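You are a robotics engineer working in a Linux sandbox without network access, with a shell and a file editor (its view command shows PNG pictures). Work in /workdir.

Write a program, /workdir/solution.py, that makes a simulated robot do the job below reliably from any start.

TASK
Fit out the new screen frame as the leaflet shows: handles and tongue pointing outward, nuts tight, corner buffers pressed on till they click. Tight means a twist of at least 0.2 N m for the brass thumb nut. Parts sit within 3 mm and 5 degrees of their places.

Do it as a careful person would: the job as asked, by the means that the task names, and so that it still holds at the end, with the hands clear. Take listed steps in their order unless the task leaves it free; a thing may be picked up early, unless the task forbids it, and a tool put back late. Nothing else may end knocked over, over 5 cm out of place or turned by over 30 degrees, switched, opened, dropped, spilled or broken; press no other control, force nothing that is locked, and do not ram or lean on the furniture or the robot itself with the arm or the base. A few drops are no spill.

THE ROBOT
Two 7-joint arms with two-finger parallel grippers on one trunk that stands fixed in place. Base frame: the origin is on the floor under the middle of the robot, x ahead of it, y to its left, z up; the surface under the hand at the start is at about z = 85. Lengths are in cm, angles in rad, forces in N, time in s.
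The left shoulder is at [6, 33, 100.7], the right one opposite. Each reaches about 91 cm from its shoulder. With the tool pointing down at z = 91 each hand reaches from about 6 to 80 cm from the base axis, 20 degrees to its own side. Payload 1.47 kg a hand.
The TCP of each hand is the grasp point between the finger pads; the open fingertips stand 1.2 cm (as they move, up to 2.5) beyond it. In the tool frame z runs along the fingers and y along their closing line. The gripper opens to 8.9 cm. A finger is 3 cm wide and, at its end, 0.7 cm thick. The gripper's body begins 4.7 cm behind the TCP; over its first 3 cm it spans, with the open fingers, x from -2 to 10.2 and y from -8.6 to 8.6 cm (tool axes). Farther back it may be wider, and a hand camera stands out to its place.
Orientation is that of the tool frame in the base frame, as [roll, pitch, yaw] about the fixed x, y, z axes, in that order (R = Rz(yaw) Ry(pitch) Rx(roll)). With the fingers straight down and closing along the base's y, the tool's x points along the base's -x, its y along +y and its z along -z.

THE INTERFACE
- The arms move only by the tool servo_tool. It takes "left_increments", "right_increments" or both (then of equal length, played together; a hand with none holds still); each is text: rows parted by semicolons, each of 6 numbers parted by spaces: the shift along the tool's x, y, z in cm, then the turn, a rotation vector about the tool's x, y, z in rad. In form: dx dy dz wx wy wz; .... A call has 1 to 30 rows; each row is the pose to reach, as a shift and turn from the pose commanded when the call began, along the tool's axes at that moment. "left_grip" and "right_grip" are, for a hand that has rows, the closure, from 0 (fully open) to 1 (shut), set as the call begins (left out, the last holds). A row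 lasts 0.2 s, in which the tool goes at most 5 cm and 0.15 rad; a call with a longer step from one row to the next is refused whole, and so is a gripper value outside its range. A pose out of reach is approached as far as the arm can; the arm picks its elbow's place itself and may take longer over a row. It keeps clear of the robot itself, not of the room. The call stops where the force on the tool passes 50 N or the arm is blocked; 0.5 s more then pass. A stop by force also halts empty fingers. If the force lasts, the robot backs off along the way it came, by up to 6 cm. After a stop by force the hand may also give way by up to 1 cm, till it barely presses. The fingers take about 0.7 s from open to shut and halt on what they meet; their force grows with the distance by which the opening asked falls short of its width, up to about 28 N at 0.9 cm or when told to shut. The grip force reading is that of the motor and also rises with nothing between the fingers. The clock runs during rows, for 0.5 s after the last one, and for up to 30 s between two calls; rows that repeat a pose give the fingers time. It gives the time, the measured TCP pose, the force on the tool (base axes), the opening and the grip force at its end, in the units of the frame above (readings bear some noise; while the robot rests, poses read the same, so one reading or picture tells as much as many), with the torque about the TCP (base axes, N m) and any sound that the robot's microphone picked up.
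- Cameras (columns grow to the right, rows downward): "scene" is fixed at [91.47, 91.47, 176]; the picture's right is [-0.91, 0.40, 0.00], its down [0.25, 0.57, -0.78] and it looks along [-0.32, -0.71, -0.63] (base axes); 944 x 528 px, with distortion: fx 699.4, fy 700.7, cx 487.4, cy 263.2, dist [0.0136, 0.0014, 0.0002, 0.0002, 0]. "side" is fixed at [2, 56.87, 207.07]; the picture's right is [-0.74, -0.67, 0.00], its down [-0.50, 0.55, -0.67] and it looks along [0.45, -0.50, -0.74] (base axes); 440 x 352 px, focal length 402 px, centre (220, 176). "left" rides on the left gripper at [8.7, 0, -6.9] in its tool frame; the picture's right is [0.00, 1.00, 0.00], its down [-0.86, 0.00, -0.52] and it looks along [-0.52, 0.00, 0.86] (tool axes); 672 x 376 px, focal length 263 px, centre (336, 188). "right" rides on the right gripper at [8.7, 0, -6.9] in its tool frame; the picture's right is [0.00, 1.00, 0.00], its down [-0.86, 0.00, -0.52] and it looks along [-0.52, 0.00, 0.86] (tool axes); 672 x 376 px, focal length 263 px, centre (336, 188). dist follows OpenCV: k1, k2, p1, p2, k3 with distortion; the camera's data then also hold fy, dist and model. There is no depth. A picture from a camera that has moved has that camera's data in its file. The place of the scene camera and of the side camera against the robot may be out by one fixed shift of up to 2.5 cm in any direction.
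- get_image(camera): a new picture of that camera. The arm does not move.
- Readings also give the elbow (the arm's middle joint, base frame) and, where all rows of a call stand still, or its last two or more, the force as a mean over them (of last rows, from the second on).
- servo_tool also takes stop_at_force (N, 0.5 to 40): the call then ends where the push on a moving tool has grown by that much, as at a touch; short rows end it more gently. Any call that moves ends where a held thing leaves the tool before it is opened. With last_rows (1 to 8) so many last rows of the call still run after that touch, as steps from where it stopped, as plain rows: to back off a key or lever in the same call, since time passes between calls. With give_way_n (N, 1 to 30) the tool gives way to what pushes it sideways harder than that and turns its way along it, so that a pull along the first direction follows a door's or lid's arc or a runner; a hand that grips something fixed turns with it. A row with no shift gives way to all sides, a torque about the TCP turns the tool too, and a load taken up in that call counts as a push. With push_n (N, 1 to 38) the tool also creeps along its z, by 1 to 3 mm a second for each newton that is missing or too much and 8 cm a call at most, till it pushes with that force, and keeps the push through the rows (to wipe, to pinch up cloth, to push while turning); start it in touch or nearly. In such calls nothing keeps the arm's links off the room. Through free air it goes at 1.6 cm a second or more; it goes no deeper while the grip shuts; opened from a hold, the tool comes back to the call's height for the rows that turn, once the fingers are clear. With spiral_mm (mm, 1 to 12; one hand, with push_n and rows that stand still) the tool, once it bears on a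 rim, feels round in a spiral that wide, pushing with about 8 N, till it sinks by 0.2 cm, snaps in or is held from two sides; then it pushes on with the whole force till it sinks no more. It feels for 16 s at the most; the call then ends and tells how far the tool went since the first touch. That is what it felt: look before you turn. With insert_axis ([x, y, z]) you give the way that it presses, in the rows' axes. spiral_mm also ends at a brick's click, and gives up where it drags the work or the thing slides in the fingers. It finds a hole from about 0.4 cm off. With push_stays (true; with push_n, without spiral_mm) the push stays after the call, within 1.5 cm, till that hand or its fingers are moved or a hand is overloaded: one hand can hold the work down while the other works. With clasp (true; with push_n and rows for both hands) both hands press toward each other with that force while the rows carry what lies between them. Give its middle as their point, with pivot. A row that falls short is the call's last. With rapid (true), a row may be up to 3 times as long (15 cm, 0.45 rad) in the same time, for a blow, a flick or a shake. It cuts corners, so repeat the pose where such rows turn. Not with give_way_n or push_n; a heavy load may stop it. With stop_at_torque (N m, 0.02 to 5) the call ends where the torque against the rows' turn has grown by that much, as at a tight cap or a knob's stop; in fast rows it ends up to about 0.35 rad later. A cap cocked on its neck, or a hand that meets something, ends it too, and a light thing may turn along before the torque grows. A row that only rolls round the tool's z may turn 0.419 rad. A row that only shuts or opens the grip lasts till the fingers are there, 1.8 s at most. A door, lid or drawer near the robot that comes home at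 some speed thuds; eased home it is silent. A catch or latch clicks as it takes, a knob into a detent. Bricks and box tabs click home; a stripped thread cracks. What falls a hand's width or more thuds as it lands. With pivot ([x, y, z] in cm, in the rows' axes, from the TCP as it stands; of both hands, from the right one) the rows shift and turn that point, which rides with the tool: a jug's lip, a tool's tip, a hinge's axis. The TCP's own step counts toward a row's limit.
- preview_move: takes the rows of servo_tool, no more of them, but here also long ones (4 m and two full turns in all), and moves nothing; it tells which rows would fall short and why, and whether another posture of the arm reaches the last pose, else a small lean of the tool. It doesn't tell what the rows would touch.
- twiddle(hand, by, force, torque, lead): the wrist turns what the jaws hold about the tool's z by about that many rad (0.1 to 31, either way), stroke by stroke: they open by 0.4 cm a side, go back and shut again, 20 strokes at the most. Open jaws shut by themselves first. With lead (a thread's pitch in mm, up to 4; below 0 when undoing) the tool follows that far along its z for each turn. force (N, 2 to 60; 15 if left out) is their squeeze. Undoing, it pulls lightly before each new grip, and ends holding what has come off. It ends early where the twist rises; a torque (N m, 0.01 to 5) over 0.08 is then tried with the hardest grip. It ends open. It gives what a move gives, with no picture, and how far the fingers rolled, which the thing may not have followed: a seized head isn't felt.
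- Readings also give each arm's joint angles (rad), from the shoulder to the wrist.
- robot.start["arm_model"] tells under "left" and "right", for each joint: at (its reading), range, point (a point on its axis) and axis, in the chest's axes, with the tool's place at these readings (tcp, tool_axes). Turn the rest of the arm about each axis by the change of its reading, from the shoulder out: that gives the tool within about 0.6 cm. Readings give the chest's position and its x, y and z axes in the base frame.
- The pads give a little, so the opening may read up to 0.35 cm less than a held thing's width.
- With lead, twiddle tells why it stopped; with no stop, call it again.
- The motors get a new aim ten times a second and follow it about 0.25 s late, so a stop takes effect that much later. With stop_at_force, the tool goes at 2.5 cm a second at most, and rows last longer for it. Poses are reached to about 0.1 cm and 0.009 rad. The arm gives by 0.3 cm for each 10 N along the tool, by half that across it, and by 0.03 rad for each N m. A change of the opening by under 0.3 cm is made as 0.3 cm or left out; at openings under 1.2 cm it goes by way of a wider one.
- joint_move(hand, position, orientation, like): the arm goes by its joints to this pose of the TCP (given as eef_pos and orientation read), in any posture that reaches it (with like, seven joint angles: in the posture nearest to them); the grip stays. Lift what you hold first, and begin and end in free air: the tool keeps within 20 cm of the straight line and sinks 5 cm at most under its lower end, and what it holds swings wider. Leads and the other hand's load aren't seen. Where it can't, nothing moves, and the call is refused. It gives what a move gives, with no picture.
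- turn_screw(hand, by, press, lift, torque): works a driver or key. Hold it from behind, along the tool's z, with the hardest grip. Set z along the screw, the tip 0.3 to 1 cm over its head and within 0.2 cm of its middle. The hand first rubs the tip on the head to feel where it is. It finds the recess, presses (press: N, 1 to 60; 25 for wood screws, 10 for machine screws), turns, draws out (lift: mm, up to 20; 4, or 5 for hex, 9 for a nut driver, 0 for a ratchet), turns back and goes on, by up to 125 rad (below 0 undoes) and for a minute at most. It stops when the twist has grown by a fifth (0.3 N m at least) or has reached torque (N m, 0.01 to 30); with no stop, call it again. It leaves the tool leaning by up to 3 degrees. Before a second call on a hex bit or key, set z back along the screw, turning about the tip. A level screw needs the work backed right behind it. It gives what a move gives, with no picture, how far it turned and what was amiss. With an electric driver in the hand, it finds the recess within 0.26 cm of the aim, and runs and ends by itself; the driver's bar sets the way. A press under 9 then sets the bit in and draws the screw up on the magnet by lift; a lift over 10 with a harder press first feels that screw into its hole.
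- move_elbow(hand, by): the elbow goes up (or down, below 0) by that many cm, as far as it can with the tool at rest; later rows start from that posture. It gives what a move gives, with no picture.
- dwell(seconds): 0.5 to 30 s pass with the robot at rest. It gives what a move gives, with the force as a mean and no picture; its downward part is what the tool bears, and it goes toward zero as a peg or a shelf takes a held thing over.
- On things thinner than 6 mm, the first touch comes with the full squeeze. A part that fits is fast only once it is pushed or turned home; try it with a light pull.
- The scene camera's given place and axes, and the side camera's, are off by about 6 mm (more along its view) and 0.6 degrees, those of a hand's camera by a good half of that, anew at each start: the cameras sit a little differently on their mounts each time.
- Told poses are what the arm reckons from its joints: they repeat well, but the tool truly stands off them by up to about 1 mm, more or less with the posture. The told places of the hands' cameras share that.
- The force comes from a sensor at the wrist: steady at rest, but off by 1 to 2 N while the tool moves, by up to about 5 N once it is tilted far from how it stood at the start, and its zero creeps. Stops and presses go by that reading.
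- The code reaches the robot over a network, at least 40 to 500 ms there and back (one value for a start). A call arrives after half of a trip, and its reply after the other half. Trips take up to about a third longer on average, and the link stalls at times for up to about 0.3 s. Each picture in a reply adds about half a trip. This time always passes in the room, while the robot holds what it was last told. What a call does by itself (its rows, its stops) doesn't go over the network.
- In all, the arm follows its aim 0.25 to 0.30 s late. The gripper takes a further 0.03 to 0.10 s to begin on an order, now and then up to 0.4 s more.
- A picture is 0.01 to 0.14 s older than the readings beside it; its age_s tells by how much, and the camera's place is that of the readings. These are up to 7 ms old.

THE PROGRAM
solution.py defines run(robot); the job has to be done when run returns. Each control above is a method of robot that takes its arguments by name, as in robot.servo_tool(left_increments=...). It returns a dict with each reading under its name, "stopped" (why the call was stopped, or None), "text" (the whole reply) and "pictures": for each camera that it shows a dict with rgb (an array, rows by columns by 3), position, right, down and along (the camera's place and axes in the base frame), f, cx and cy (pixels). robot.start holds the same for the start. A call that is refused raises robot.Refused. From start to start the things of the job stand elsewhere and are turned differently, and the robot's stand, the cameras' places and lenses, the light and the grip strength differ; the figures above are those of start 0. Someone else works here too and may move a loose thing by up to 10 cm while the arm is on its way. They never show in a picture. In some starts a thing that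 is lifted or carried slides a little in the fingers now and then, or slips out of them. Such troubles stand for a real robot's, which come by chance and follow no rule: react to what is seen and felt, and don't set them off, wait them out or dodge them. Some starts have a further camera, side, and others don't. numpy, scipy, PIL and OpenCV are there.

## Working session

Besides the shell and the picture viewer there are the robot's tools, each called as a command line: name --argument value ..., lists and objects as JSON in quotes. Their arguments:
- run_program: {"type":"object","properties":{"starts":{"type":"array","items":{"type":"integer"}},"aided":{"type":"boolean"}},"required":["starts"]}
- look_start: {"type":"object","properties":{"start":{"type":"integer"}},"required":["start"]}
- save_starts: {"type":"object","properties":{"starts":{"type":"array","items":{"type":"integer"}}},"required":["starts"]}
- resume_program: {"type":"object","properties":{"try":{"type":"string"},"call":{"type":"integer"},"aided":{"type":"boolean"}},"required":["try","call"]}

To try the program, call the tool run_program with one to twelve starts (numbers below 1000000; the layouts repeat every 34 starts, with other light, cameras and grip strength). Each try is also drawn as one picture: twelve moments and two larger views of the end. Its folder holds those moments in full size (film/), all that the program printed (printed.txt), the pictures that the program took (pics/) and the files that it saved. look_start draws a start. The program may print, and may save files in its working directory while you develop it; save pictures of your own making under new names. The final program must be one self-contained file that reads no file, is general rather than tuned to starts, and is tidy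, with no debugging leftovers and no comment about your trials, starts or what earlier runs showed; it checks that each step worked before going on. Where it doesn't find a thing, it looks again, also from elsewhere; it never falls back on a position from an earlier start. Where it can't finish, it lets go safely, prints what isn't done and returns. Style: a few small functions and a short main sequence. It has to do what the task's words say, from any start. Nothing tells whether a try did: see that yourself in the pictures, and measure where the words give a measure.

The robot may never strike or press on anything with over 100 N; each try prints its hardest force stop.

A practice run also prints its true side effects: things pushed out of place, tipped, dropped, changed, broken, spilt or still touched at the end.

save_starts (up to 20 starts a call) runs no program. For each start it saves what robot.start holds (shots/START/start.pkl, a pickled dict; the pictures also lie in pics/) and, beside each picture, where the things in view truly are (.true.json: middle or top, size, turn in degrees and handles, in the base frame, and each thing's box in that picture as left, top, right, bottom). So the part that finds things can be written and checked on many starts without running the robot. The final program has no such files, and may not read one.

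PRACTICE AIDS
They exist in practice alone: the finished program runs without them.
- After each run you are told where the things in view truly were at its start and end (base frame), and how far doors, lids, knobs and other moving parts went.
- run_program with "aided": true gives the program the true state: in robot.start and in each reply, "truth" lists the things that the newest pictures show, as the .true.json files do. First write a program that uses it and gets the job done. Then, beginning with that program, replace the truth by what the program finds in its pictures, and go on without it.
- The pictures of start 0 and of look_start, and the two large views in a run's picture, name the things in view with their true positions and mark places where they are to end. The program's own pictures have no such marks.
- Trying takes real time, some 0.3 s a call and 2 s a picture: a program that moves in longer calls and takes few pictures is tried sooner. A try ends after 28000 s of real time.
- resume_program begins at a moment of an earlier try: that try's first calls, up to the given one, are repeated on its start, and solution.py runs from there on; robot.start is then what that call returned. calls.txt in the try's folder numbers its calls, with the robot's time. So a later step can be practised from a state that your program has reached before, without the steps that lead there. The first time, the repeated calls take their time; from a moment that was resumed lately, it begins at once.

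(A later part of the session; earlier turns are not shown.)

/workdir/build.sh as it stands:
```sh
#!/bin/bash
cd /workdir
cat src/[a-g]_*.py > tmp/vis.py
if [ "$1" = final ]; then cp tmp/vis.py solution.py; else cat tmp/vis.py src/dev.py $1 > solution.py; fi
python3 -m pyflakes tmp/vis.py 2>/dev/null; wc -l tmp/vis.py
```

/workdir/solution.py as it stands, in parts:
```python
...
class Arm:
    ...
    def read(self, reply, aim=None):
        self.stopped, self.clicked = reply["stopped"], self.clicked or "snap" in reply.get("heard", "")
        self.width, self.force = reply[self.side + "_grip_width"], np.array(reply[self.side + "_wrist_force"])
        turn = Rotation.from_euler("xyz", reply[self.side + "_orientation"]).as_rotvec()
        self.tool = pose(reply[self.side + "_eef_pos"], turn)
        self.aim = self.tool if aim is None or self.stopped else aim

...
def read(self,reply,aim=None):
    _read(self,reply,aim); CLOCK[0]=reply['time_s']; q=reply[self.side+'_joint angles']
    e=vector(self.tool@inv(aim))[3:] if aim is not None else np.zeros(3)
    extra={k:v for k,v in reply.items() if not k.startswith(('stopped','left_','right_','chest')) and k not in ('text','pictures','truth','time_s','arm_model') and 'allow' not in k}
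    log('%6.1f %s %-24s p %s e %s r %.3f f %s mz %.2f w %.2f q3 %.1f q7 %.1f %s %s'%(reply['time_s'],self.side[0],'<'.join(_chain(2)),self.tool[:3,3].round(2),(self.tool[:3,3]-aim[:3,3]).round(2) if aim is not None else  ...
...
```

```bash
cd /workdir; cat src/a_*.py src/b_*.py src/c_*.py
```

```text
"""Fit out the screen frame: two handles, the tongue, three thumb nuts and four corner buffers.

Lengths are in cm, angles in rad. A pose is a 4 x 4 matrix. A part's own axes have their origin
under its middle hole, z up and x pointing outward. The frame's origin is the middle of its mesh,
with x toward its label.
"""
from collections import namedtuple
from contextlib import suppress
from dataclasses import dataclass
from functools import cached_property, lru_cache
from itertools import combinations, product

import cv2
import numpy as np
from numpy.linalg import inv, norm
from scipy.optimize import least_squares
from scipy.spatial.transform import Rotation


# ---------------------------------------------------------------- poses

def pose(shift=(0, 0, 0), turn=(0, 0, 0)):
    result = np.eye(4)
    result[:3, :3] = cv2.Rodrigues(np.array(turn, float))[0]
    result[:3, 3] = shift
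    return result


def flat(x=0, y=0, z=0, yaw=0):
    return pose((x, y, z), (0, 0, yaw))


def vector(T):
    """The shift and the rotation vector of a pose."""
    return np.r_[T[:3, 3], Rotation.from_matrix(T[:3, :3]).as_rotvec()]


def apply(T, points):
    return np.asarray(points, float) @ T[:3, :3].T + T[:3, 3]


def heading(T):
    return np.arctan2(T[1, 0], T[0, 0])


def tipped(angle):
    """A turn that tips the z axis toward +x."""
    return pose(turn=(0, angle, 0))


def tilt(T):
    return np.arccos(np.clip(T[2, 2], -1, 1))


def slant(tool):
    """How far the fingers are from pointing straight down."""
    return np.pi - tilt(tool)


def apart(A, B):
    return norm(A[:2, 3] - B[:2, 3])


def wrap(angle):
    return (angle + np.pi) % (2 * np.pi) - np.pi


def lifted(T, dz):
    return flat(z=dz) @ T


# ---------------------------------------------------------------- the things

TABLE_Z = 85
TABLE, BOARD, STRIPS, FRAME_TOP, PLATE_TOP, STUD_TOP, CARRY = -1.4, -0.2, 0.6, 2.2, 3.4, 4.1, 6.2  # above the mesh
DOTS = np.array([(2.435 * row, (-1) ** row * y, 0)
                 for row in range(-2, 3) for y in (-6.44, -2.6, 1.245, 5.1)])
DOWN = np.diag([1., -1, -1, 1])  # fingers down, camera toward +x
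FINGER = [(0, 0.7), (0.75, 0.8), (1.5, 1), (2.25, 1.25), (3, 1.5), (4.2, 2.4), (6, 3.8)]  # from tip, thickness
PAD = np.array(list(product(np.linspace(-1.5, 1.5, 13), [0], np.linspace(-0.1, -1.6, 7))))  # from the fingertip
STEEPEST = 1.1  # the most that the fingers lean
GRIPPER_BODY = list(product((-2, 4, 10.2), (-8.6, -4, 0, 4, 8.6), [-4.7]))


def fingertip(opening):
    """How far the fingertips stand beyond the TCP."""
    return np.sqrt(5.5 ** 2 - (opening / 2 - 0.9) ** 2) - 3


def finger(opening, side):
    """Points on one finger, in the tool's axes."""
    return np.array([(x, side * (opening / 2 + y), fingertip(opening) - back) for back, thick in FINGER
                     for y in (0, thick) for x in np.linspace(-1.5, 1.5, 5)])


def fingers(opening):
    return np.r_[finger(opening, 1), finger(opening, -1)]


def opening_for(width):
    return min(width + 1.2, 8.9)


Grip = namedtuple("Grip", "pose width cost")  # the pose is the tool's, in the part's axes


@dataclass(eq=False)
class Shape:
    """A thing made of upright blocks (x, y, half length, half width, bottom, top), or if round, of cylinders."""
    name: str
    blocks: np.ndarray
    holds: list = ()  # where it can be gripped: x, y, z, the hand's heading and the width; the first is the best
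    round: bool = False
    holes: tuple = ()  # their places along y
    bore: float = 0  # their radius

    def __post_init__(self):
        self.blocks = np.array(self.blocks)
        self.height, self.middle = self.blocks[0, 5], self.blocks[0, 5] * np.array([0, 0, 0.5])
        self.turns = [0] if self.round else [0, np.pi]

    def gap(self, points):
        """How far points in its own axes lie outside it; below zero inside."""
        radius, z = self.blocks[:, 2] * self.round, points[..., 2:]
        out = abs(points[..., None, :2] - self.blocks[:, :2]) - self.blocks[:, 2:4] + radius[:, None]
        beside = norm(np.maximum(out, 0), axis=-1) + np.minimum(out.max(-1), 0) - radius
        return np.maximum(beside, np.maximum(z - self.blocks[:, 5], self.blocks[:, 4] - z)).min(-1)

    @cached_property
    def rims(self):
        """Rows of x, y, bottom, top, outward x and outward y along its walls, and 1 for those of a hole."""
        ring, rows = np.exp(np.arange(36) * np.pi / 18 * 1j), []
        for x, y, long, wide, *heights in self.blocks:
            if self.round:
                rows += [(long * n.real, long * n.imag, *heights, n.real, n.imag, 0) for n in ring]
            for side in () if self.round else (1, -1):
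                rows += [(x + side * long, y + t, *heights, side, 0, 0) for t in np.arange(0.3 - wide, wide - 0.2, 0.5)]
                rows += [(x + t, y + side * wide, *heights, 0, side, 0) for t in np.arange(0.3 - long, long - 0.2, 0.5)]
        rows = [r for r in rows if self.gap(np.array([r[0] + r[4], r[1] + r[5], r[2] + 0.1])) > 0.4]
        return np.array(rows + [(self.bore * n.real, y + self.bore * n.imag, 0, self.height, -n.real, -n.imag, 1)
                                for y in self.holes for n in ring[::2]])

    @cached_property
    def corners(self):
        return np.r_[self.rims[:, [0, 1, 2]], self.rims[:, [0, 1, 3]]]

    def lowest(self, T):
        return apply(T, self.corners)[:, 2].min()

    def edges(self, eye):
        """The edges that an eye sees: points, directions, and which of them outline the thing or a hole."""
        found = []
        outward, hole = self.rims[:, 4:] * [1, 1, 0], self.rims[:, 6] > 0
        for top in (1, 0):
            points = self.rims[:, [0, 1, 2 + top]]
            face = (eye[2] > points[:, 2]) == top
            wall = (((eye - points) * outward).sum(1) > 0) & ~hole
            found.append(np.c_[points, np.cross(outward, [0, 0, 1]), face != wall, hole][face | wall])
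        if self.round and norm(eye[:2]) > 4:
            radius, _, bottom, top = self.blocks[0, 2:]
            angles = np.arctan2(eye[1], eye[0]) + np.arccos(radius / norm(eye[:2])) * np.array([1, -1])
            found.append([(radius * np.cos(a), radius * np.sin(a), z, 0, 0, 1, 1, 0)
                          for a in angles for z in np.arange(bottom + 0.2, top - 0.1, 0.3)])
        found = np.vstack(found)
        ray = (eye - found[:, :3]) / norm(eye - found[:, :3], axis=1, keepdims=True)
        solid = self.gap(found[:, :3] + np.array([0.4, 0.8, 1.4, -0.4, -0.8, -1.4])[:, None, None] * ray) < -0.04
        seen = ~solid[:3].any(0)
        outline = (found[:, 6] > 0) & ~solid[3:].any(0) | (found[:, 7] > 0)
        return found[seen, :3], found[seen, 3:6], outline[seen]

    def rest(self, tool):
        """Its pose on the ground when a hand that holds it so puts it down as upright as it can."""
        lean = (np.arctan2(tool[2, 0], -tool[2, 2]) + 0.3) % (2 * np.pi) - 0.3
        T = tool @ tipped(min(0, STEEPEST - lean)) @ inv(tool)
        return flat(z=-self.lowest(T)) @ pose(-T[:3, 3] * (1, 1, 0)) @ T

    @cached_property
    def grips(self):
        """Grips from above, for fitting it; the first is upright."""
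        x, y, z, yaw, width = self.holds[0]
        leans = np.radians([0, 10, 20, 30, 40] if self.round else [0, *range(-15, 0, 5), *range(5, 40, 5)])
        return [Grip(flat(x, y, z - 0.4 + 1.5 * abs(np.sin(lean)), yaw + turn) @ tipped(-lean) @ DOWN
                     @ flat(z=-fingertip(width)), width, 0) for lean, turn in product(leans, self.turns)]

    @cached_property
    def spare_grips(self):
        """Grips from all round, for moving it however it lies. A firm one that sets it down upright costs least."""
        grips = []
        for (x, y, z, yaw, width), turn, lean, aside, depth in product(
                self.holds, self.turns, np.arange(24) * np.pi / 12, (0, -0.8, 0.8), (0.7, 0.35, 0, -0.35)):
            tips = flat(x, y, z, yaw + turn) @ tipped(-lean) @ DOWN @ flat(aside, 0, depth)
            tool = tips @ flat(z=-fingertip(width))
            pad = apply(tips, PAD + (0, width / 2 - 0.06, 0))
            contact, own = (self.gap(pad) < 0).sum(), apply(inv(tool), self.corners)
            clear = self.gap(apply(tool, fingers(opening_for(width)))).min() > 0.1
            if contact > 3 and clear and ((own[:, 2] > -4.4) | (own[:, 0] < -2.3)).all():
                T = self.rest(tool)
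                drop = max(0, -apply(T, pad)[:, 2].min())
                grips.append(Grip(tool, width, 15 * tilt(T) + 2 * T[2, 3] + 4 * drop + 40 / contact + abs(x + y)))
        return grips


HANDLE = Shape("handle", [(0, 0, 1.6, 5, 0, 1.2), (5.17, 0, 0.43, 3.6, 0, 0.85), (3, 4.47, 1.4, 0.53, 0, 0.85),
                          (3, -4.47, 1.4, 0.53, 0, 0.85)],
               [(0, y, 0.6, np.pi / 2, 3.2) for y in (0, 1.8, -1.8)], holes=(-3, 0, 3), bore=0.35)
TONGUE = Shape("tongue", [(0, 0, 1.6, 4, 0, 1.2), (3.8, 0, 2.2, 1.1, 0, 0.5)],
               [(0, 0, 0.6, 0, 8), (3.8, 0, 0.25, 0, 2.2), (0, 3, 0.6, np.pi / 2, 3.2), (0, -3, 0.6, np.pi / 2, 3.2)],
               holes=(-3, 0, 3), bore=0.35)
NUT = Shape("nut", [(0, 0, 1.34, 1.34, 0.55, 1.58), (0, 0, 0.9, 0.9, 0, 0.55)], [(0, 0, 0.8, 0, 2.6)],
            round=True, holes=(0,), bore=0.27)
BUFFER = Shape("buffer", [(0, 0, 1.18, 1.18, 0, 3.05)], [(0, 0, 1.4, 0, 2.3)], round=True)

Thing = namedtuple("Thing", "shape pose")
SEATS = {  # in the frame's axes and in the leaflet's order; left and right as one reads the label
    "left handle": Thing(HANDLE, flat(0, 11.3, FRAME_TOP, np.pi / 2)),
    "right handle": Thing(HANDLE, flat(0, -11.3, FRAME_TOP, -np.pi / 2)),
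    "tongue": Thing(TONGUE, flat(-9.3, 0, FRAME_TOP, np.pi)),
    "right nut": Thing(NUT, flat(0, -11.3, PLATE_TOP)),
    "tongue's nut": Thing(NUT, flat(-9.3, 0, PLATE_TOP)),
    "left nut": Thing(NUT, flat(0, 11.3, PLATE_TOP)),
    "far left buffer": Thing(BUFFER, flat(9.3, 11.3, FRAME_TOP)),
    "far right buffer": Thing(BUFFER, flat(9.3, -11.3, FRAME_TOP)),
    "near right buffer": Thing(BUFFER, flat(-9.3, -11.3, FRAME_TOP)),
    "near left buffer": Thing(BUFFER, flat(-9.3, 11.3, FRAME_TOP))}
FRAME = Shape("frame", [(0, y, 11, 1.7, 0, FRAME_TOP) for y in (11.3, -11.3)]
              + [(x, 0, 1.7, 13, 0, FRAME_TOP) for x in (9.3, -9.3)]
              + [(*T[:2, 3], 0.3, 0.3, 0, STUD_TOP) for shape, T in SEATS.values() if shape is NUT]
              + [(*T[:2, 3], 0.4, 0.4, 0, FRAME_TOP + 0.8) for shape, T in SEATS.values() if shape is BUFFER]
              + [(x, y, 1.8, 1.8, 0, 1.2) for x, y in product((10.4, -10.4), (12.4, -12.4))])
SPOTS = [(-15.5, y) for y in range(-28, 29, 7)] + [(-10, y) for y in (-29, -22, 22, 29)]  # on the board
VANTAGES = [(2, 25, 0), (2, -25, 0), (-10, -20, 0), (-10, 20, 0), (-6, 0, 0), (4, -36, 0), (4, 36, 0), (8, -10, 0),
            (8, 10, 0)]

# ---------------------------------------------------------------- seeing

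class View:
    """A picture of a hand's camera, with the camera's corrected pose."""

    def __init__(self, picture, mount, tool, opening):
        self.told = pose(picture["position"])
        axes = np.transpose([picture["right"], picture["down"], picture["along"]])
        self.told[:3, :3] = Rotation.from_matrix(axes).as_matrix()
        self.camera, self.tool = self.told @ mount, tool
        self.focal, self.centre = picture["f"], np.array([picture["cx"], picture["cy"]]) - 0.5
        self.rgb = cv2.GaussianBlur(np.float32(picture["rgb"]), (0, 0), 0.7)
        self.tone = np.sqrt(self.rgb)
        self.open = np.ones(self.rgb.shape[:2], np.float32)
        for side in (1, -1):
            corners = self.project(apply(tool, finger(opening + 0.1, side)))
            cv2.fillConvexPoly(self.open, cv2.convexHull(np.int32(corners.round())), 0)

    def project(self, points, camera=None):
        local = apply(inv(self.camera if camera is None else camera), points)
        return local[..., :2] / np.maximum(local[..., 2:], 0.1) * self.focal + self.centre

    def rays(self, pixels):
        rays = np.c_[(pixels - self.centre) / self.focal, np.ones(len(pixels))] @ self.camera[:3, :3].T
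        return rays / norm(rays, axis=1, keepdims=True)

    def ground(self, pixels, z):
        """Where the rays of these pixels meet the level plane at height z."""
        rays = self.rays(pixels)
        return self.camera[:3, 3] + rays * (z - self.camera[2, 3]) / np.minimum(rays[:, 2:], -1e-3)


def sample(image, pixels):
    return cv2.remap(image, np.float32(pixels), None, cv2.INTER_LINEAR)


def dot_pixels(view):
    """Middles of the yellow dots that lie on blue."""
    yellow = view.rgb[..., :2].mean(2) - view.rgb[..., 2]
    ground = cv2.morphologyEx(yellow, cv2.MORPH_OPEN, np.ones((19, 19)))
    rise = yellow - ground
    mask = (rise > np.maximum(0.55 * cv2.dilate(rise, np.ones((9, 9))), 32)) & (ground < -50)
    _, _, boxes, middles = cv2.connectedComponentsWithStats(np.uint8(mask))
    clear = cv2.erode(view.open, np.ones((15, 15)), borderValue=0)
    keep = [8 < area < 400 and area > 0.55 * w * h and max(w, h) < 2.5 * min(w, h) and clear[y + h // 2, x + w // 2]
            for x, y, w, h, area in boxes]
    return middles[np.array(keep, bool)]


def pair_dots(view, frame, within=0.9):
    """The frame's dots that show near where they are expected, and their pixels."""
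    pixels = dot_pixels(view)
    gaps = norm(view.ground(pixels, frame[2, 3])[:, None] - apply(frame, DOTS), axis=2)
    near = gaps.min(1) < within
    return DOTS[gaps.argmin(1)[near]], pixels[near]


def spot_frame(view):
    """The frame's pose from its dot pattern alone, or None where no match stands out."""
    z = TABLE_Z - TABLE
    seen, model = view.ground(dot_pixels(view), z)[:, :2] @ [1, 1j], DOTS[:, :2] @ [1, 1j]
    matches = []
    for a, b, row in product(seen, seen, model.reshape(5, 4)):
        turn = (b - a) / (row[3] - row[0])
        if 0.8 < abs(turn) < 1.25:
            middle = a - turn * row[0]
            matches.append(((abs(middle + turn * model - seen[:, None]).min(0) < 0.5).sum(), middle, turn))
    count, middle, turn = max(matches, key=lambda match: match[0], default=(0, 0, 1))
    if count < max([10] + [n for n, m, t in matches if abs(m - middle) + abs(t - turn) > 1]) + 2:
        return None
    eye = view.camera[:3, 3]
    return flat(*eye + (np.array([middle.real, middle.imag, z]) - eye) / abs(turn), np.angle(turn))


def refit_frame(view, frame):
    """The frame's pose as this picture has it; unchanged if too few dots show."""
    dots, pixels = pair_dots(view, frame)
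    if len(dots) < 4:
        return frame

    def errors(x):
        miss = view.project(apply(frame @ flat(*x), dots)) - pixels
        return np.r_[miss.ravel() / 0.2, x / [0.2, 0.2, 0.05, 0.01]]

    return frame @ flat(*least_squares(errors, np.zeros(4), loss="cauchy").x)


def solve_mount(views, frame):
    """The camera's offset on its mount, and the frame's pose, from several views of the dots."""
    pairs = [pair_dots(view, frame, 1.2) for view in views]
    spread = np.r_[[0.5] * 3, [0.006] * 3, 2, 2, 2, 0.2, ([0.03] * 3 + [0.001] * 3) * len(views)]

    def errors(x):
        misses = [x / spread]
        for view, (dots, pixels), slack in zip(views, pairs, x[10:].reshape(-1, 6)):
            camera = view.told @ pose(x[:3] + slack[:3], x[3:6] + slack[3:])
            misses.append((view.project(apply(frame @ flat(*x[6:10]), dots), camera) - pixels).ravel() / 0.2)
        return np.concatenate(misses)

    x = least_squares(errors, np.zeros(len(spread)), x_scale=spread, loss="soft_l1").x
    return pose(x[:3], x[3:6]), frame @ flat(*x[6:10]), sum(len(dots) >= 8 for dots, _ in pairs)
```

```bash
cd /workdir; cat src/d_*.py src/e_*.py
```

```text
@lru_cache(8)
def likeness(view, shape):
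    """How much each pixel has the part's colour, from 0 to 1."""
    red, green, blue = cv2.split(view.rgb + 1)
    high, low = view.rgb.max(2) + 1, view.rgb.min(2) + 1
    tests = {HANDLE: [(low / high - 0.8) / 0.08, (low - 70) / 40],
             TONGUE: [(0.74 - green / red) / 0.07, (blue / green - 0.5) / 0.1],
             NUT: [np.maximum((0.66 - blue / green) / 0.1, (green - 220) / 20), (green / red - 0.58) / 0.07],
             BUFFER: [(100 - high) / 20, (low / high - 0.68) / 0.1]}[shape]
    return np.clip(np.minimum(*tests), 0, 1) * view.open


def blob_guesses(view, shape, frame):
    """For each patch that has a round part's colour and size, the poses in which the part may rest there."""
    grid = apply(frame, np.mgrid[-45:15:0.2, -46:46:0.2, :1][..., 0].T)
    plan = np.min([sample(likeness(view, shape), view.project(grid + (0, 0, share * shape.height)))
                   for share in (0.2, 0.8)], 0)
    radius = np.hypot(*np.mgrid[-10:11, -10:11]) * 0.2
    inside, around = radius < 1.1, abs(radius - 1.8) < 0.2
    score = cv2.GaussianBlur(cv2.filter2D(plan, -1, inside / inside.sum() - around / around.sum()), (0, 0), 1)
    peaks = (score > 0.35) & (score == cv2.dilate(score, np.ones((13, 13))))
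    postures = [flat(yaw=yaw) @ tipped(tip) @ pose(-shape.middle)
                for yaw, tip in [(0, 0), (0, np.pi), *product(np.arange(16) * np.pi / 8, (np.pi / 2, 0.9))]]
    for pixel in view.project(grid[peaks][np.argsort(-score[peaks])[:10]] + shape.middle):
        yield [flat(*view.ground(pixel[None], frame[2, 3] + level + up - shape.lowest(T))[0]) @ lifted(T, -up)
               for T, level, up in product(postures, (BOARD, TABLE, FRAME_TOP, PLATE_TOP), (0, 0.7))]


def hole_guesses(view, shape, frame):
    """For each row of three holes in a plate's colour, the poses that the plate may have there."""
    dark = cv2.morphologyEx(view.tone[..., 0], cv2.MORPH_BLACKHAT, np.ones((17, 17)))
    within = cv2.morphologyEx(likeness(view, shape), cv2.MORPH_CLOSE, np.ones((17, 17))) > 0.5
    mask = within & (dark > np.maximum(2, 0.5 * cv2.dilate(dark, np.ones((9, 9)))))
    _, _, boxes, holes = cv2.connectedComponentsWithStats(np.uint8(mask))
    rays = view.rays(holes[(boxes[:, 4] > 5) & (boxes[:, 2:4].max(1) < 20)])
    for a, b in combinations(rays, 2):
        middle = rays[norm(rays - (a + b) / 2, axis=1).argmin()]
        depths, miss = np.linalg.lstsq(np.c_[a, b], 2 * middle, rcond=None)[:2]
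        if miss.sum() < 0.008 ** 2 and depths.min() > 0.7:
            y = depths[1] * b - depths[0] * a
            centre, y = view.camera[:3, 3] + 6 / norm(y) * middle, y / norm(y)
            poses = [flat(*centre, np.arctan2(-way * y[0], way * y[1])) @ pose(turn=(np.arcsin(way * y[2]), 0, 0))
                     @ tipped(roll) for way, roll in product((1, -1), np.arange(24) * np.pi / 12)]
            if TABLE - 2 < centre[2] - frame[2, 3] < 8:
                yield [T @ flat(z=-shape.height * (T[:3, 2] @ middle < 0)) for T in poses]


def sightings(view, shape, frame):
    """For each thing in the picture that may be such a part, the poses that it may have."""
    if shape.round:
        return list(blob_guesses(view, shape, frame))
    return [[frame @ T] for other, T in SEATS.values() if other is shape] + list(hole_guesses(view, shape, frame))


def match_edges(view, shape, T, reach):
    """Seek the part's edges within reach of where pose T puts them.

    Gives the edge points, their normals in the picture, the pixels found, how far off these lie (inf where
    no edge shows) and which points are on an outline.
    """
    points, directions, outline = shape.edges(apply(inv(T), view.camera[:3, 3]))
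    pixels = view.project(apply(T, points))
    along = view.project(apply(T, points + 0.1 * directions)) - pixels
    normals = along[:, ::-1] * [1, -1] / norm(along, axis=1, keepdims=True).clip(1e-6)
    reach = max(1.5, reach * view.focal / max(5, apply(inv(view.camera), T[:3, 3])[2]))
    steps = np.arange(-reach - 1, reach + 1.1, 0.25)
    profile = sample(view.tone, pixels[:, None] + steps[:, None] * normals[:, None])
    slope = norm(profile[:, 6:] - profile[:, :-6], axis=2)
    crest = (slope[:, 1:-1] >= slope[:, 2:]) & (slope[:, 1:-1] > slope[:, :-2]) & (slope[:, 1:-1] > 0.45)
    merit = crest * np.sqrt(slope[:, 1:-1]) * np.exp(-(steps[4:-4] / reach) ** 2)
    offsets = steps[4:-4][merit.argmax(1)]
    shown = sample(view.open, pixels[:, None] + 2 * np.array([[-1], [1]]) * normals[:, None]).min(1) > 0.99
    found = pixels + offsets[:, None] * normals
    return [a[shown] for a in (points, normals, found, np.where(merit.max(1) > 0, abs(offsets), np.inf), outline)]


def quality(view, shape, T, reach=0):
    """The share of a part's outline that the picture shows at pose T; zero if the colour there is another."""
    rims = shape.rims[shape.rims[:, 6] == 0]
    within = apply(T, np.vstack([np.c_[rims[:, :2] - 0.4 * rims[:, 4:6], rims[:, face]] for face in (2, 3)]))
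    top = view.project([within[within[:, 2].argsort()[len(rims):]]])
    if (sample(likeness(view, shape), top) > 0.3).sum() <= 0.65 * sample(view.open, top).sum():
        return 0
    *_, off, outline = match_edges(view, shape, T, reach)
    return np.exp(-(off[outline] / (1.3 + 8 * reach)) ** 4).sum() / max(outline.sum(), 25 if shape.round else 70)


def fit(views, shape, guess, play):
    """Fit a part's edges to the pictures near a guess, which may be out by play: sideways, in height, in tilt."""
    spread = np.array([play[0], play[0], play[1], play[2], play[2], 0.2])

    def moved(x):
        return pose(guess[:3, 3] + x[:3], x[3:]) @ pose(-guess[:3, 3]) @ guess

    x = np.zeros(6)
    for reach in (0.5, 0.3, 0.2, 0.12, 0.07):
        matches = [match_edges(view, shape, moved(x), reach) for view in views]

        def errors(x):
            T = moved(x)
            miss = np.concatenate([((view.project(apply(T, points)) - found) * normals).sum(1)[np.isfinite(off)]
                                   for view, (points, normals, found, off, _) in zip(views, matches)]) / (0.5 + 4 * reach)
            return np.r_[np.sign(miss) * np.sqrt(np.log1p(miss ** 2)), x / spread]

        x = least_squares(errors, x, x_scale=spread, max_nfev=8).x
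    return moved(x)


def locate(views, shape, guesses, least=0.55, play=(1, 0.005, 0.005)):
    """The pose of the part that matches the pictures best near one of the guesses, or None."""
    def match(T, reach):
        return np.mean(sorted(quality(view, shape, T, reach) for view in views)[-3:])

    ranked = sorted(((match(T, 0.3), T) for T in guesses), key=lambda guess: -guess[0])
    kinds = [[T for rough, T in ranked if rough > 0.25 and round(tilt(T) / 0.8) == kind] for kind in range(5)]
    poses = [fit(views, shape, T, play) for kind in kinds for T in kind[:3]]
    T = max(poses, key=lambda T: match(T, 0), default=None)
    return T if poses and match(T, 0) > least else None


def candidates(view, shape, frame):
    """Rough poses of all that looks like such a part in one picture, the likeliest first."""
    poses = [locate([view], shape, guesses, 0.8 if shape.round else 0.68, (1, 0.1, 0.1))
             for guesses in sightings(view, shape, frame)]
    return sorted((T for T in poses if T is not None), key=lambda T: -quality(view, shape, T))


def socket_contrast(views, T):
    """How uneven the middle of a buffer's underside looks: its socket shows there, while its top is plain."""
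    patch = apply(T, np.dstack([*np.mgrid[-4:5, -4:5] / 8, np.zeros((9, 9))]))
    eyes = [apply(inv(T), view.camera[:3, 3]) for view in views]
    return np.mean([sample(view.tone, view.project(patch)).mean(2).std()
                    for view, eye in zip(views, eyes) if eye[2] < -0.2 * norm(eye)] or [0.3])

# ---------------------------------------------------------------- moving

class Setback(Exception):
    """A step did not work out."""


def expect(condition, trouble):
    if not condition:
        raise Setback(trouble)


class Arm:
    """One arm: its readings, the pose last commanded (aim), its camera's mount and its idea of the frame."""

    def __init__(self, robot, side):
        self.robot, self.side = robot, side
        self.shoulder = np.add(robot.start["arm_model"][side]["point"][0], robot.start["chest position"])
        self.mount, self.frame, self.parked = np.eye(4), None, False
        self.load = None  # the part that it carries, in the tool's axes
        self.clicked = False
        self.read(robot.start)

    def read(self, reply, aim=None):
        self.stopped, self.clicked = reply["stopped"], self.clicked or "snap" in reply.get("heard", "")
        self.width, self.force = reply[self.side + "_grip_width"], np.array(reply[self.side + "_wrist_force"])
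        turn = Rotation.from_euler("xyz", reply[self.side + "_orientation"]).as_rotvec()
        self.tool = pose(reply[self.side + "_eef_pos"], turn)
        self.aim = self.tool if aim is None or self.stopped else aim

    def servo(self, rows, opening=None, **options):
        options[self.side + "_increments"] = ";".join(" ".join(f"{v:.4f}" for v in row) for row in rows)
        if opening is not None:
            options[self.side + "_grip"] = float(np.clip(1 - opening / 8.9, 0, 1))
        aim = None if "push_n" in options else self.aim @ pose(rows[-1][:3], rows[-1][3:])
        self.read(self.robot.servo_tool(**options), aim)
        self.parked = False

    def grip(self, opening):
        self.servo([np.zeros(6)], opening)

    def push(self, force, rows, **options):
        """Bear straight down with this force."""
        self.servo([np.zeros(6)] * rows, push_n=force, insert_axis=(-self.tool[2, :3]).tolist(), **options)

    def bearing(self, T):
        return np.arctan2(T[1, 3] - self.shoulder[1], T[0, 3] - self.shoulder[0])

    def split(self, T):
        """A tool pose as place, lean and the camera's heading, which stays within half a turn of straight outward."""
        axis = np.cross([0, 0, -1], T[:3, 2])
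        lean = axis * slant(T) / max(norm(axis), 1e-9)
        outward = self.bearing(T)
        return np.r_[T[:3, 3], lean, outward + wrap(heading(pose(turn=-lean) @ T) - outward)]

    def twist(self, T):
        """How far the wrist is rolled from its middle at a tool pose."""
        return self.split(T)[6] - self.bearing(T)

    def stretch(self, T):
        """The distance from shoulder to wrist that a tool pose needs."""
        wrist = T[:3, 3] - 24.7 * T[:3, 2] - self.shoulder
        along = wrist @ T[:3, 2]
        return np.hypot(np.sqrt(wrist @ wrist - along ** 2) - 7.6, along)

    def line(self, A, B, step):
        a, b = self.split(A), self.split(B)
        count = int(max(norm(b[:3] - a[:3]) / step, (norm(b[3:6] - a[3:6]) + abs(b[6] - a[6])) / 0.14)) + 1
        return [pose(s[:3], s[3:6]) @ flat(yaw=s[6]) @ DOWN for s in np.linspace(a, b, count + 1)[1:]]

    def move(self, *targets, opening=None, step=3.5, **options):
        """Go through the targets along straight lines, till something stops the arm."""
        path = [self.aim]
        for target in targets:
            path += self.line(path[-1], target, step)
        for first in range(1, len(path), 21):
            self.servo([vector(inv(self.aim) @ T) for T in path[first:first + 21]], opening, **options)
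            if self.stopped:
                break

    def go(self, *targets, **options):
        """A move through free air, which nothing should stop."""
        self.move(*targets, **options)
        expect(not self.stopped, self.stopped)

    def roll(self, angle, about, sink=0, **options):
        """Roll round an axis that runs along the fingers through a point in the tool's axes."""
        self.servo([np.r_[about - apply(flat(z=-share * sink, yaw=share * angle), about), 0, 0, share * angle]
                    for share in np.linspace(0, 1, int(abs(angle) / 0.41) + 2)[1:]], **options)

    def park(self):
        out = np.sign(self.shoulder[1])
        T = flat(40, out * 40, TABLE_Z + 26, out * 0.2) @ DOWN
        if self.tool[2, 3] < TABLE_Z + 20:
            self.move(self.aim @ flat(z=-3), T)
        angles = Rotation.from_matrix(T[:3, :3]).as_euler("xyz")
        self.read(self.robot.joint_move(hand=self.side, position=T[:3, 3].tolist(), orientation=angles.tolist(),
                                        like=[-0.2, 0, 0, 1.6, 0, 1.4, 0]), T)
        self.parked = True

    def look(self):
        """Come to rest and take a picture."""
        self.read(self.robot.dwell(seconds=0.5))
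        return View(self.robot.get_image(camera=self.side)["pictures"][self.side], self.mount, self.tool, self.width)

    def look_at(self, point, distance, lean=0.5, roll=0, aside=0):
        """Point the shut fingers at a place from this far off and take a picture."""
        T = flat(*point)
        T = T @ flat(yaw=self.bearing(T) + aside) @ tipped(-lean) @ flat(yaw=roll - aside)
        self.move(T @ DOWN @ flat(z=-distance), opening=0)
        return self.look()

    def above(self, shape, T):
        """A part's pose raised to the height at which parts are carried."""
        return lifted(T, self.frame[2, 3] + CARRY - shape.lowest(T))
```

```bash
cd /workdir; cat src/f_*.py src/g_*.py
```

```text
# ---------------------------------------------------------------- finding and planning

Way = namedtuple("Way", "cost arm grip start end")


class Bench:
    """The two arms, and what is known of the frame and of the loose and the fitted parts."""

    def __init__(self, robot):
        self.arms = [Arm(robot, "left"), Arm(robot, "right")]
        self.arm, self.loose, self.fitted = self.arms[0], [], []
        self.tried = []  # the tool poses of the grasps made for the seat in hand

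    def use(self, arm):
        """Make an arm the working one and park the other."""
        for other in self.arms:
            if other is not arm and not other.parked:
                other.park()
        self.arm = arm
        return arm

    def nearest(self, point):
        return self.use(min(self.arms, key=lambda arm: norm(arm.shoulder - point)))

    def find_frame(self):
        for arm in self.arms:
            arm.park()
        for lean, x, y in product((0.5, 0.3), (64, 48, 76), (2, -14, 18, -32, 34)):
            point = (x, y, TABLE_Z)
            frame = spot_frame(self.nearest(point).look_at(point, 16, lean))
            if frame is not None and all(self.calibrate(self.use(arm), frame) for arm in self.arms):
                return
        raise Setback("the frame is not to be seen")

    def calibrate(self, arm, frame):
        """Measure the frame, and how the arm's camera sits on its mount, from four sides."""
        views = [arm.look_at(frame[:3, 3], *stance)
                 for stance in ((12, 0.55, 0, 0), (12, 0.45, 2, 1), (10, 0.2, 0, 0), (12, 0.45, -2, -1))]
        arm.mount, arm.frame, good_views = solve_mount(views, frame)
        return good_views >= 3

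    def missing(self, shape):
        return (sum(seat.shape is shape for seat in SEATS.values())
                - sum(part.shape is shape for part in self.loose + self.fitted))

    def is_new(self, shape, T):
        """Whether a pose lies in the work area and is not that of a known part."""
        middle = apply(T, shape.middle)
        return (abs(apply(inv(self.arm.frame), middle) - (-15, 0, 2)) < (30, 46, 4)).all() and all(
            norm(apply(known, shape.middle) - middle) > 1.5 for other, known in self.loose + self.fitted if other is shape)

    def search(self, *first):
        """Look from one place after another till no part is missing."""
        for point in [*first, *apply(self.arm.frame, VANTAGES)]:
            wanted = [shape for shape in (HANDLE, TONGUE, NUT, BUFFER) if self.missing(shape)]
            if not wanted:
                return
            view = self.nearest(point).look_at(point, 21)
            for shape in wanted:
                for rough in candidates(view, shape, self.arm.frame):
                    if self.missing(shape) and self.is_new(shape, rough):
                        self.inspect(shape, rough)

    def inspect(self, shape, rough):
        """Look closely from four sides, and note the part that lies there, in whatever pose."""
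        point = np.r_[apply(rough, shape.middle)[:2], self.arm.frame[2, 3] + 1.5]
        arm = self.nearest(point)
        lean = np.clip((norm((point - arm.shoulder)[:2]) - 62) / 25, 0, 0.6)
        rolls = np.array([2.1, 0.7, -0.7, -2.1]) * np.copysign(1, arm.twist(arm.aim))
        views = [arm.look_at(point, 9.5, lean, roll) for roll in rolls]
        guesses = [T for view in views for group in sightings(view, shape, arm.frame) for T in group
                   if norm(T[:2, 3] - point[:2]) < 3 and self.is_new(shape, T)]
        T = locate(views, shape, [rough] + guesses, 0.7, (1, 1, 0.15))
        if T is not None and self.is_new(shape, T):
            if shape is BUFFER:
                T = max(T, T @ flat(z=shape.height) @ tipped(np.pi), key=lambda T: socket_contrast(views, T))
            self.loose.append(Thing(shape, T if tilt(T) > 0.07 else flat(*T[:3, 3], heading(T))))

    def gaps(self, points, but=None):
        """The least room between these points and each known thing."""
        things = [Thing(FRAME, self.arm.frame)] + self.loose + self.fitted
        return np.array([shape.gap(apply(inv(T), points)).min() for shape, T in things if T is not but])

    def stance(self, arm, shape, grip, T, but=None):
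        """The easiest way for an arm to have this grip on a part at T: its cost and the part's pose, spun if round."""
        hand = np.r_[fingers(opening_for(grip.width)), GRIPPER_BODY]
        ground, rise = min(shape.lowest(T), arm.frame[2, 3] + BOARD), (arm.above(shape, T) - T)[2, 3]
        best = np.inf, T
        for spin in np.arange(24 if shape.round else 1) * np.pi / 12:
            spun = T @ flat(yaw=spin)
            tool = spun @ grip.pose
            if slant(tool) > STEEPEST + 0.1:
                continue
            stretch, twist = arm.stretch(lifted(tool, rise)), arm.twist(tool)
            cost = 0.3 * max(0, stretch - 58, 42 - stretch) + 0.3 * twist ** 2 + 2 * slant(tool)
            if stretch < 64.3 and abs(twist) < 2.95 and cost < best[0]:
                points = apply(tool, hand)
                gaps = np.r_[self.gaps(points, but), points[:, 2].min() - ground + 0.05]
                cost += 6 * np.maximum(0.8 - gaps[:-1], 0).sum() + (gaps < 0.1) @ (30 - 10 * gaps)
                cost += 8 * sum(but is T and norm(tool - earlier) < 0.8 for earlier in self.tried)
                best = min(best, (cost, spun), key=lambda stance: stance[0])
        return best

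    def landing(self, arm):
        """A free spot for an arm's load, if possible one that both arms can reach."""
        shape, grip = arm.load.shape, Grip(inv(arm.load.pose), arm.width, 0)
        stances = []
        for (x, y), yaw in product(SPOTS, np.arange(8) * np.pi / 4):
            T = arm.frame @ flat(x, y, BOARD, yaw) @ shape.rest(grip.pose)
            if self.gaps(apply(T, shape.corners)).min() > 1.5:
                cost, T = self.stance(arm, shape, grip, T)
                stances.append((cost + 0.5 * abs(y), T))
        cost, T = min(stances, key=lambda stance: stance[0], default=(np.inf, None))
        expect(cost < np.inf, "there is no room on the board")
        return T

    def plan(self, shape, seat):
        """The easiest way for a loose part to its seat, or with no end, a way to take it to a better place first."""
        parts = [part.pose for part in self.loose if part.shape is shape]
        expect(parts, f"no loose {shape.name} is to be seen")
        parts = [T for T in parts if (abs(inv(self.arm.frame) @ T)[:2, 3] < (17, 19)).all()] or parts
        ends = [(arm, grip, *self.stance(arm, shape, grip, seat, parts[0]))
                for arm, grip in product(self.arms, shape.grips[:1] if shape is NUT else shape.grips)]
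        ways = [Way(first + last, arm, grip, start, end) for (arm, grip, last, end), T in product(ends, parts)
                for first, start in [self.stance(arm, shape, grip, T, T)]]
        detour = 20 + min(last for _, _, last, _ in ends)
        if min(way.cost for way in ways) > detour:
            ways += [Way(detour + first + grip.cost, arm, grip, start, None)
                     for arm, grip, T in product(self.arms, shape.grips + shape.spare_grips, parts)
                     for first, start in [self.stance(arm, shape, grip, T, T)]]
        way = min(ways, key=lambda way: way.cost)
        expect(way.cost < np.inf, f"no {shape.name} is within reach")
        return way


# ---------------------------------------------------------------- the steps

def confirm(arm, shape, T):
    """Make sure by sight that a part is still at T, and give its exact pose; a toppled one is only felt."""
    seen = locate([arm.look()], shape, [T]) if tilt(T) < 0.8 else T
    expect(seen is not None and apart(seen, T) < 0.5, f"the {shape.name} is no longer there")
    return seen


def grasp(bench, shape, way):
    """Lower the fingers round a loose part and grip it."""
    arm, grip = bench.use(way.arm), way.grip.pose
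    bench.loose = [part for part in bench.loose if apart(part.pose, way.start) > 0.01]
    bench.tried.append(way.start @ grip)
    arm.go(arm.above(shape, way.start) @ grip, opening=opening_for(way.grip.width))
    T = confirm(arm, shape, way.start)
    tool = T @ grip
    clear = pose(2.5 * ((0, 0, 1) - tool[:3, 1] * tool[2, 1])) @ tool
    arm.move(arm.above(shape, T) @ grip, clear, tool, step=0.5, stop_at_force=5)
    expect(abs(arm.tool - tool)[2, 3] < 0.3, "the fingers met something")
    T = confirm(arm, shape, T)
    arm.grip(0)
    expect(abs(arm.width - way.grip.width) < 0.4, f"the {shape.name} is not in the grip")
    T = confirm(arm, shape, T)
    arm.load, arm.clicked = Thing(shape, inv(arm.tool) @ T), False


def carry(arm, T):
    """Lift the load and bring it over pose T."""
    shape, hold = arm.load
    arm.go(arm.above(shape, arm.aim @ hold) @ inv(hold), step=1.5)
    arm.go(arm.above(shape, T) @ inv(hold))


def release(arm):
    """Open the fingers and raise them clear of everything."""
    arm.load = None
    arm.grip(opening_for(arm.width))
    arm.move(lifted(arm.aim, max(0, arm.frame[2, 3] + CARRY + 3.5 - arm.aim[2, 3])), step=1.5)


def align(arm, seat):
    """See the load and the frame in one picture. Gives the tool pose at which the load is home on its seat."""
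    view, (shape, hold) = arm.look(), arm.load
    slid = [lifted(arm.tool @ hold, -down) for down in (0, 0.4, 0.8, 1.2)]
    part = locate([view], shape, slid, 0.6, (0.005, 0.5, 0.01) if shape.round else (0.3, 0.5, 0.12))
    expect(part is not None, f"the {shape.name} has shifted in the fingers")
    arm.load = Thing(shape, inv(arm.tool) @ part)
    home = refit_frame(view, arm.frame) @ seat
    return (pose(home[:3, 3] - part[:3, 3]) if shape.round else home @ inv(part)) @ arm.tool


def lower(arm, home):
    """Lower the load till it touches. While it stays too high, push it on, and then feel round for the hole."""
    within = {NUT: STUD_TOP - PLATE_TOP + 0.3, BUFFER: 0.5}.get(arm.load.shape, 0.3)
    arm.go(lifted(home, arm.aim[2, 3] - home[2, 3] - 0.5))
    arm.move(lifted(home, -0.3), step=0.25, stop_at_force=4 if arm.load.shape is NUT else 7)
    for options in ({"rows": 10, "give_way_n": 2}, {"rows": 2, "spiral_mm": 3}):
        if arm.tool[2, 3] - home[2, 3] > within:
            arm.push(10, **options)
            arm.push(1.5, 8, give_way_n=1.5)
    expect(arm.tool[2, 3] - home[2, 3] < within, f"the {arm.load.shape.name} does not go on")


def screw_nut(arm):
    """Start the nut on its stud, run it down in long strokes and tighten it."""
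    axis = arm.load.pose[:3, 3] * [1, 0, 0]
    slid = arm.load.pose[2, 3] - NUT.grips[0].pose[2, 3]
    for _ in range(14):
        angle = 2.3 + arm.twist(arm.aim)
        arm.roll(angle, axis, sink=0.1 * angle / (2 * np.pi), stop_at_torque=0.1)
        if arm.stopped:
            break
        if arm.load:
            rest, force = arm.aim, arm.force
            arm.move(lifted(rest, 0.3))
            expect(force[2] - arm.force[2] > 1.8, "the nut has not caught the thread")
            arm.load = None
            arm.move(rest)
        arm.grip(3.8)
        arm.roll(-4.6, axis, sink=slid)
        arm.grip(0)
        slid = 0
    arm.load = None
    arm.grip(3.8)
    arm.roll(arm.twist(arm.aim) - 0.8, axis)
    arm.read(arm.robot.twiddle(hand=arm.side, by=6.3, lead=1, torque=0.28))
    expect("torque" in (arm.stopped or ""), "the nut is not tight")


def press_buffer(arm):
    """Press the buffer harder and harder till it clicks, then ease off."""
    arm.load = None
    for force in (12, 18, 24, 30, 36):
        if not arm.clicked:
            arm.push(force, 7, give_way_n=2)
    arm.push(1.5, 12, give_way_n=1.5)


def fit_part(bench, seat, way):
    """Bring the load onto its seat, fasten it, let go and check by sight that it sits there."""
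    arm, shape = bench.arm, seat.shape
    on_already = shape.round and apart(way.start, way.end) < 0.5
    if not on_already:
        carry(arm, way.end)
        lower(arm, align(arm, seat.pose))
    if shape is NUT:
        screw_nut(arm)
    if shape is BUFFER:
        press_buffer(arm)
        expect(arm.clicked or on_already, "the buffer has not clicked")
    release(arm)
    view = arm.look()
    home = refit_frame(view, arm.frame) @ seat.pose
    T = locate([view], shape, [home], 0.6, (0.3, 0.1, 0.02))
    expect(T is not None and norm(T[:3, 3] - home[:3, 3]) < 0.4, f"the {shape.name} is not on its seat")
    bench.fitted.append(Thing(shape, home))


def free_hand(bench):
    """Put down what the hand still carries and see how it lies, or else open the hand and raise it."""
    arm = bench.arm
    if arm.load and arm.width > 1:
        (shape, hold), spot = arm.load, bench.landing(arm)
        carry(arm, spot)
        arm.move(lifted(spot, -0.6) @ inv(hold), step=0.4, stop_at_force=4)
        release(arm)
        bench.inspect(shape, spot)
    elif arm.tool[2, 3] < TABLE_Z - TABLE + CARRY + 3:
        release(arm)
    arm.load = None


def install(bench, seat):
    """Fetch a part, by way of a free spot if need be, and fit it. Starts over after a setback."""
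    bench.tried = []
    for _ in range(10):
        try:
            free_hand(bench)
            bench.search(np.r_[bench.arm.tool[:2, 3], bench.arm.frame[2, 3]])
            way = bench.plan(seat.shape, bench.arm.frame @ seat.pose)
            grasp(bench, seat.shape, way)
            if way.end is not None:
                return fit_part(bench, seat, way)
        except (Setback, bench.arm.robot.Refused) as trouble:
            print("Trying again:", trouble)
    raise Setback(f"the {seat.shape.name} could not be fitted")


def run(robot):
    bench, to_do = Bench(robot), list(SEATS)
    try:
        bench.find_frame()
        bench.search()
        while to_do:
            install(bench, SEATS[to_do[0]])
            del to_do[0]
        print("The frame is fitted out.")
    except (Setback, robot.Refused) as trouble:
        print(f"Stopped: {trouble}. Not done: {', '.join(to_do)}.")
        with suppress(Setback, robot.Refused):
            free_hand(bench)
    bench.use(None)
```

```bash
cd /workdir; cat src/dev.py; echo ------; cat tmp/x_slip.py; echo -----; cat tmp/summ.sh; cat tmp/edit.py; ls runs | tail -30; nproc
```

```text
# ======== development hooks
import pickle, time, sys, builtins, traceback
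np.set_printoptions(precision=3, suppress=True, linewidth=200)
_N=[0]; CLOCK=[0]; _LOG=open('log.txt','w',buffering=1)
def log(*a): builtins.print(*a,file=_LOG)
def print(*a):
    log('####',*a); builtins.print('%.0f'%CLOCK[0],' '.join(str(x) for x in a)[:150])
def _chain(n=3,skip=2):
    f=sys._getframe(skip); names=[]
    while f and len(names)<n:
        if f.f_code.co_name not in ('servo','move','go','<listcomp>','<genexpr>'): names.append(f.f_code.co_name)
        f=f.f_back
    return names
def _look(self):
    r0=self.robot.dwell(seconds=0.5); _read(self,r0)
    if r0.get('heard') or r0.get('stopped'): log('   dwell',r0.get('heard'),r0.get('stopped'))
    rep=self.robot.get_image(camera=self.side); pic=dict(rep['pictures'][self.side]); _N[0]+=1
    name='v%03d_%s_%s'%(_N[0],self.side[0],_chain(1)[0])
    pickle.dump(dict(pic=pic,mount=self.mount,tool=self.tool,w=self.width,frame=self.frame,truth=rep.get('truth'),side=self.side,t=CLOCK[0],load=self.load and (self.load.shape.name,self.load.pose)),open(name+'.pkl','wb'))
    log('   [%s]'%name); v=View(pic,self.mount,self.tool,self.width); v.truth=rep.get('truth'); v.caller=_chain(1)[0]
    return v
Arm.look=_look
_read=Arm.read
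def read(self,reply,aim=None):
    _read(self,reply,aim); CLOCK[0]=reply['time_s']; q=reply[self.side+'_joint angles']
    e=vector(self.tool@inv(aim))[3:] if aim is not None else np.zeros(3)
    extra={k:v for k,v in reply.items() if not k.startswith(('stopped','left_','right_','chest')) and k not in ('text','pictures','truth','time_s','arm_model') and 'allow' not in k}
    log('%6.1f %s %-24s p %s e %s r %.3f f %s mz %.2f w %.2f q3 %.1f q7 %.1f %s %s'%(reply['time_s'],self.side[0],'<'.join(_chain(2)),self.tool[:3,3].round(2),(self.tool[:3,3]-aim[:3,3]).round(2) if aim is not None else '',norm(e),self.force,reply[self.side+'_moment'][2],self.width,q[2],q[6],(self.stopped or '')[:110],str(extra)[:200] if extra else ''))
Arm.read=read
_locate=locate
def locate(views,shape,guesses,least=0.55,play=(1,0.005,0.005)):
    t0=time.process_time(); T=_locate(views,shape,guesses,least,play); view=views[0]
    if T is not None:
        tr=''; guess=guesses[0]
        if isinstance(getattr(view,'truth',None),list):
            c=[t for v in views for t in v.truth if shape.name in t['name'] and 'centre' in t]
            if c: t=min(c,key=lambda t:norm(np.array(t['centre'])-T[:3,3])); tr='truth %s yaw %s tilt %s'%(t['centre'],t.get('yaw'),t.get('tilt'))
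        log('      locate',shape.name,'q',np.array([quality(v,shape,T) for v in views]).round(2),T[:3,3].round(2),'tilt %.0f'%np.degrees(tilt(T)),'d',(T[:3,3]-guess[:3,3]).round(2),vector(inv(guess)@T)[3:],tr,'cpu %.1f'%(time.process_time()-t0))
    elif view.caller!='look_at' or len(views)>1:
        U=_locate(views,shape,guesses,0,play)
        log('      locate',shape.name,'NONE q',U is not None and np.array([quality(v,shape,U) for v in views]).round(2),guesses[0][:3,3].round(2))
    return T
_refit=refit_frame
def refit_frame(view,frame):
    T=_refit(view,frame); log('      frame',len(pair_dots(view,frame)[0]),vector(T)[[0,1,2,5]],'d',vector(inv(frame)@T)[[0,1,2,5]]); return T
_solve=solve_mount
def solve_mount(views,frame):
    r=_solve(views,frame); log('      mount',vector(r[0]),vector(r[1]),r[2]); return r
_plan=Bench.plan
def plan(self,shape,seat):
    t=time.process_time(); w=_plan(self,shape,seat)
    g=w.grip.pose
    log('== plan',shape.name,w.arm.side,'cost %.1f gc %.1f w %.1f lean %.0f'%(w.cost,w.grip.cost,w.grip.width,np.degrees(np.arctan2(g[2,0],-g[2,2]))),w.start[:3,3].round(1),'tilt %.0f sl %.0f'%(np.degrees(tilt(w.start)),np.degrees(slant(w.start@g))),'tw %.1f'%w.arm.twist(w.start@g),'->',w.end is not None and w.end[:3,3].round(1),'cpu %.1f'%(time.process_time()-t)); return w
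_landing=Bench.landing
def landing(self,arm):
    T=_landing(self,arm); tool=T@inv(arm.load.pose); log('== landing',T[:3,3].round(1),'tilt %.0f sl %.0f tw %.1f st %.0f'%(np.degrees(tilt(T)),np.degrees(slant(tool)),arm.twist(tool),arm.stretch(tool))); return T
Bench.landing=landing
Bench.plan=plan
_run=run
def run(robot):
    try: _run(robot)
    except Exception: log(traceback.format_exc()); raise
------

_carry=carry; _STATE={}
def carry(arm,T):
    st=_STATE
    if not st:
        rng=st['rng']=np.random.default_rng(int(abs(arm.robot.start['left_eef_pos'][0])*1000)+7)
        st['seen']={}; st['force']=rng.random()<0.5
        st['when']={('handle',int(rng.integers(1,3))),('tongue',1),('nut',int(rng.integers(1,4))),('buffer',int(rng.integers(1,5)))}
    shape,hold=arm.load; rng=st['rng']; n=st['seen'][shape.name]=st['seen'].get(shape.name,0)+1
    if (shape.name,n) not in st['when']: return _carry(arm,T)
    A,B=arm.above(shape,arm.aim@hold)@inv(hold),arm.above(shape,T)@inv(hold)
    path=[A]+arm.line(A,B,0.5); U=path[min(int(len(path)*rng.uniform(0.3,1.1)),len(path)-1)]
    forced=shape.round and st['force']
    if forced:
        part=flat(*(U@hold)[:3,3]); part[0,3]=min(part[0,3],68)
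        U=part@flat(yaw=arm.bearing(part)+rng.uniform(-0.6,0.6))@tipped(-min(1.15,slant(A)+rng.uniform(0.8,1.1)))@DOWN@flat(z=-3.2)
    arm.go(A,step=1.5); arm.go(U)
    arm.grip(min(8.9,arm.width+2.5)); arm.go(lifted(arm.aim,2)); arm.grip(0)
    log('DROP',shape.name,'forced' if forced else 'natural',(U@hold)[:3,3].round(1))
    raise Setback('test drop of '+shape.name)
-----
#!/bin/bash
for d in /workdir/runs/$1_*; do echo "== $(basename $d)"; grep -E "^####|^DROP|^== plan.*tilt [1-9]|Traceback|Error" $d/log.txt | grep -v "test drop" | cut -c1-${2:-150}; done
def edit(p,*pairs):
    p='/workdir/src/'+p if '/' not in p else p
    s=open(p).read()
    for a,b in pairs:
        if isinstance(a,tuple):
            i=s.index(a[0]); j=s.index(a[1],i) if a[1] else len(s); s=s[:i]+b+s[j:]
        else:
            assert s.count(a)==1,(p,a,s.count(a)); s=s.replace(a,b)
    open(p,'w').write(s)
021_start38
021_start39
021_start40
021_start41
021_start42
021_start43
021_start44
021_start45
022_start34
022_start38
022_start41
022_start42
022_start44
023_start41
024_start42
025_start38
026_start44
027_start35
028_start46
028_start47
028_start48
028_start49
028_start50
028_start51
028_start52
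028_start53
028_start54
028_start55
028_start56
028_start57
2
```

```bash
cd /workdir; ./build.sh tmp/x_slip.py; python3 -c "import ast;ast.parse(open('solution.py').read())"; df -h /workdir | tail -1
```

```text
884 tmp/vis.py
/dev/vda        252G  6.3G   75G   8% /
```

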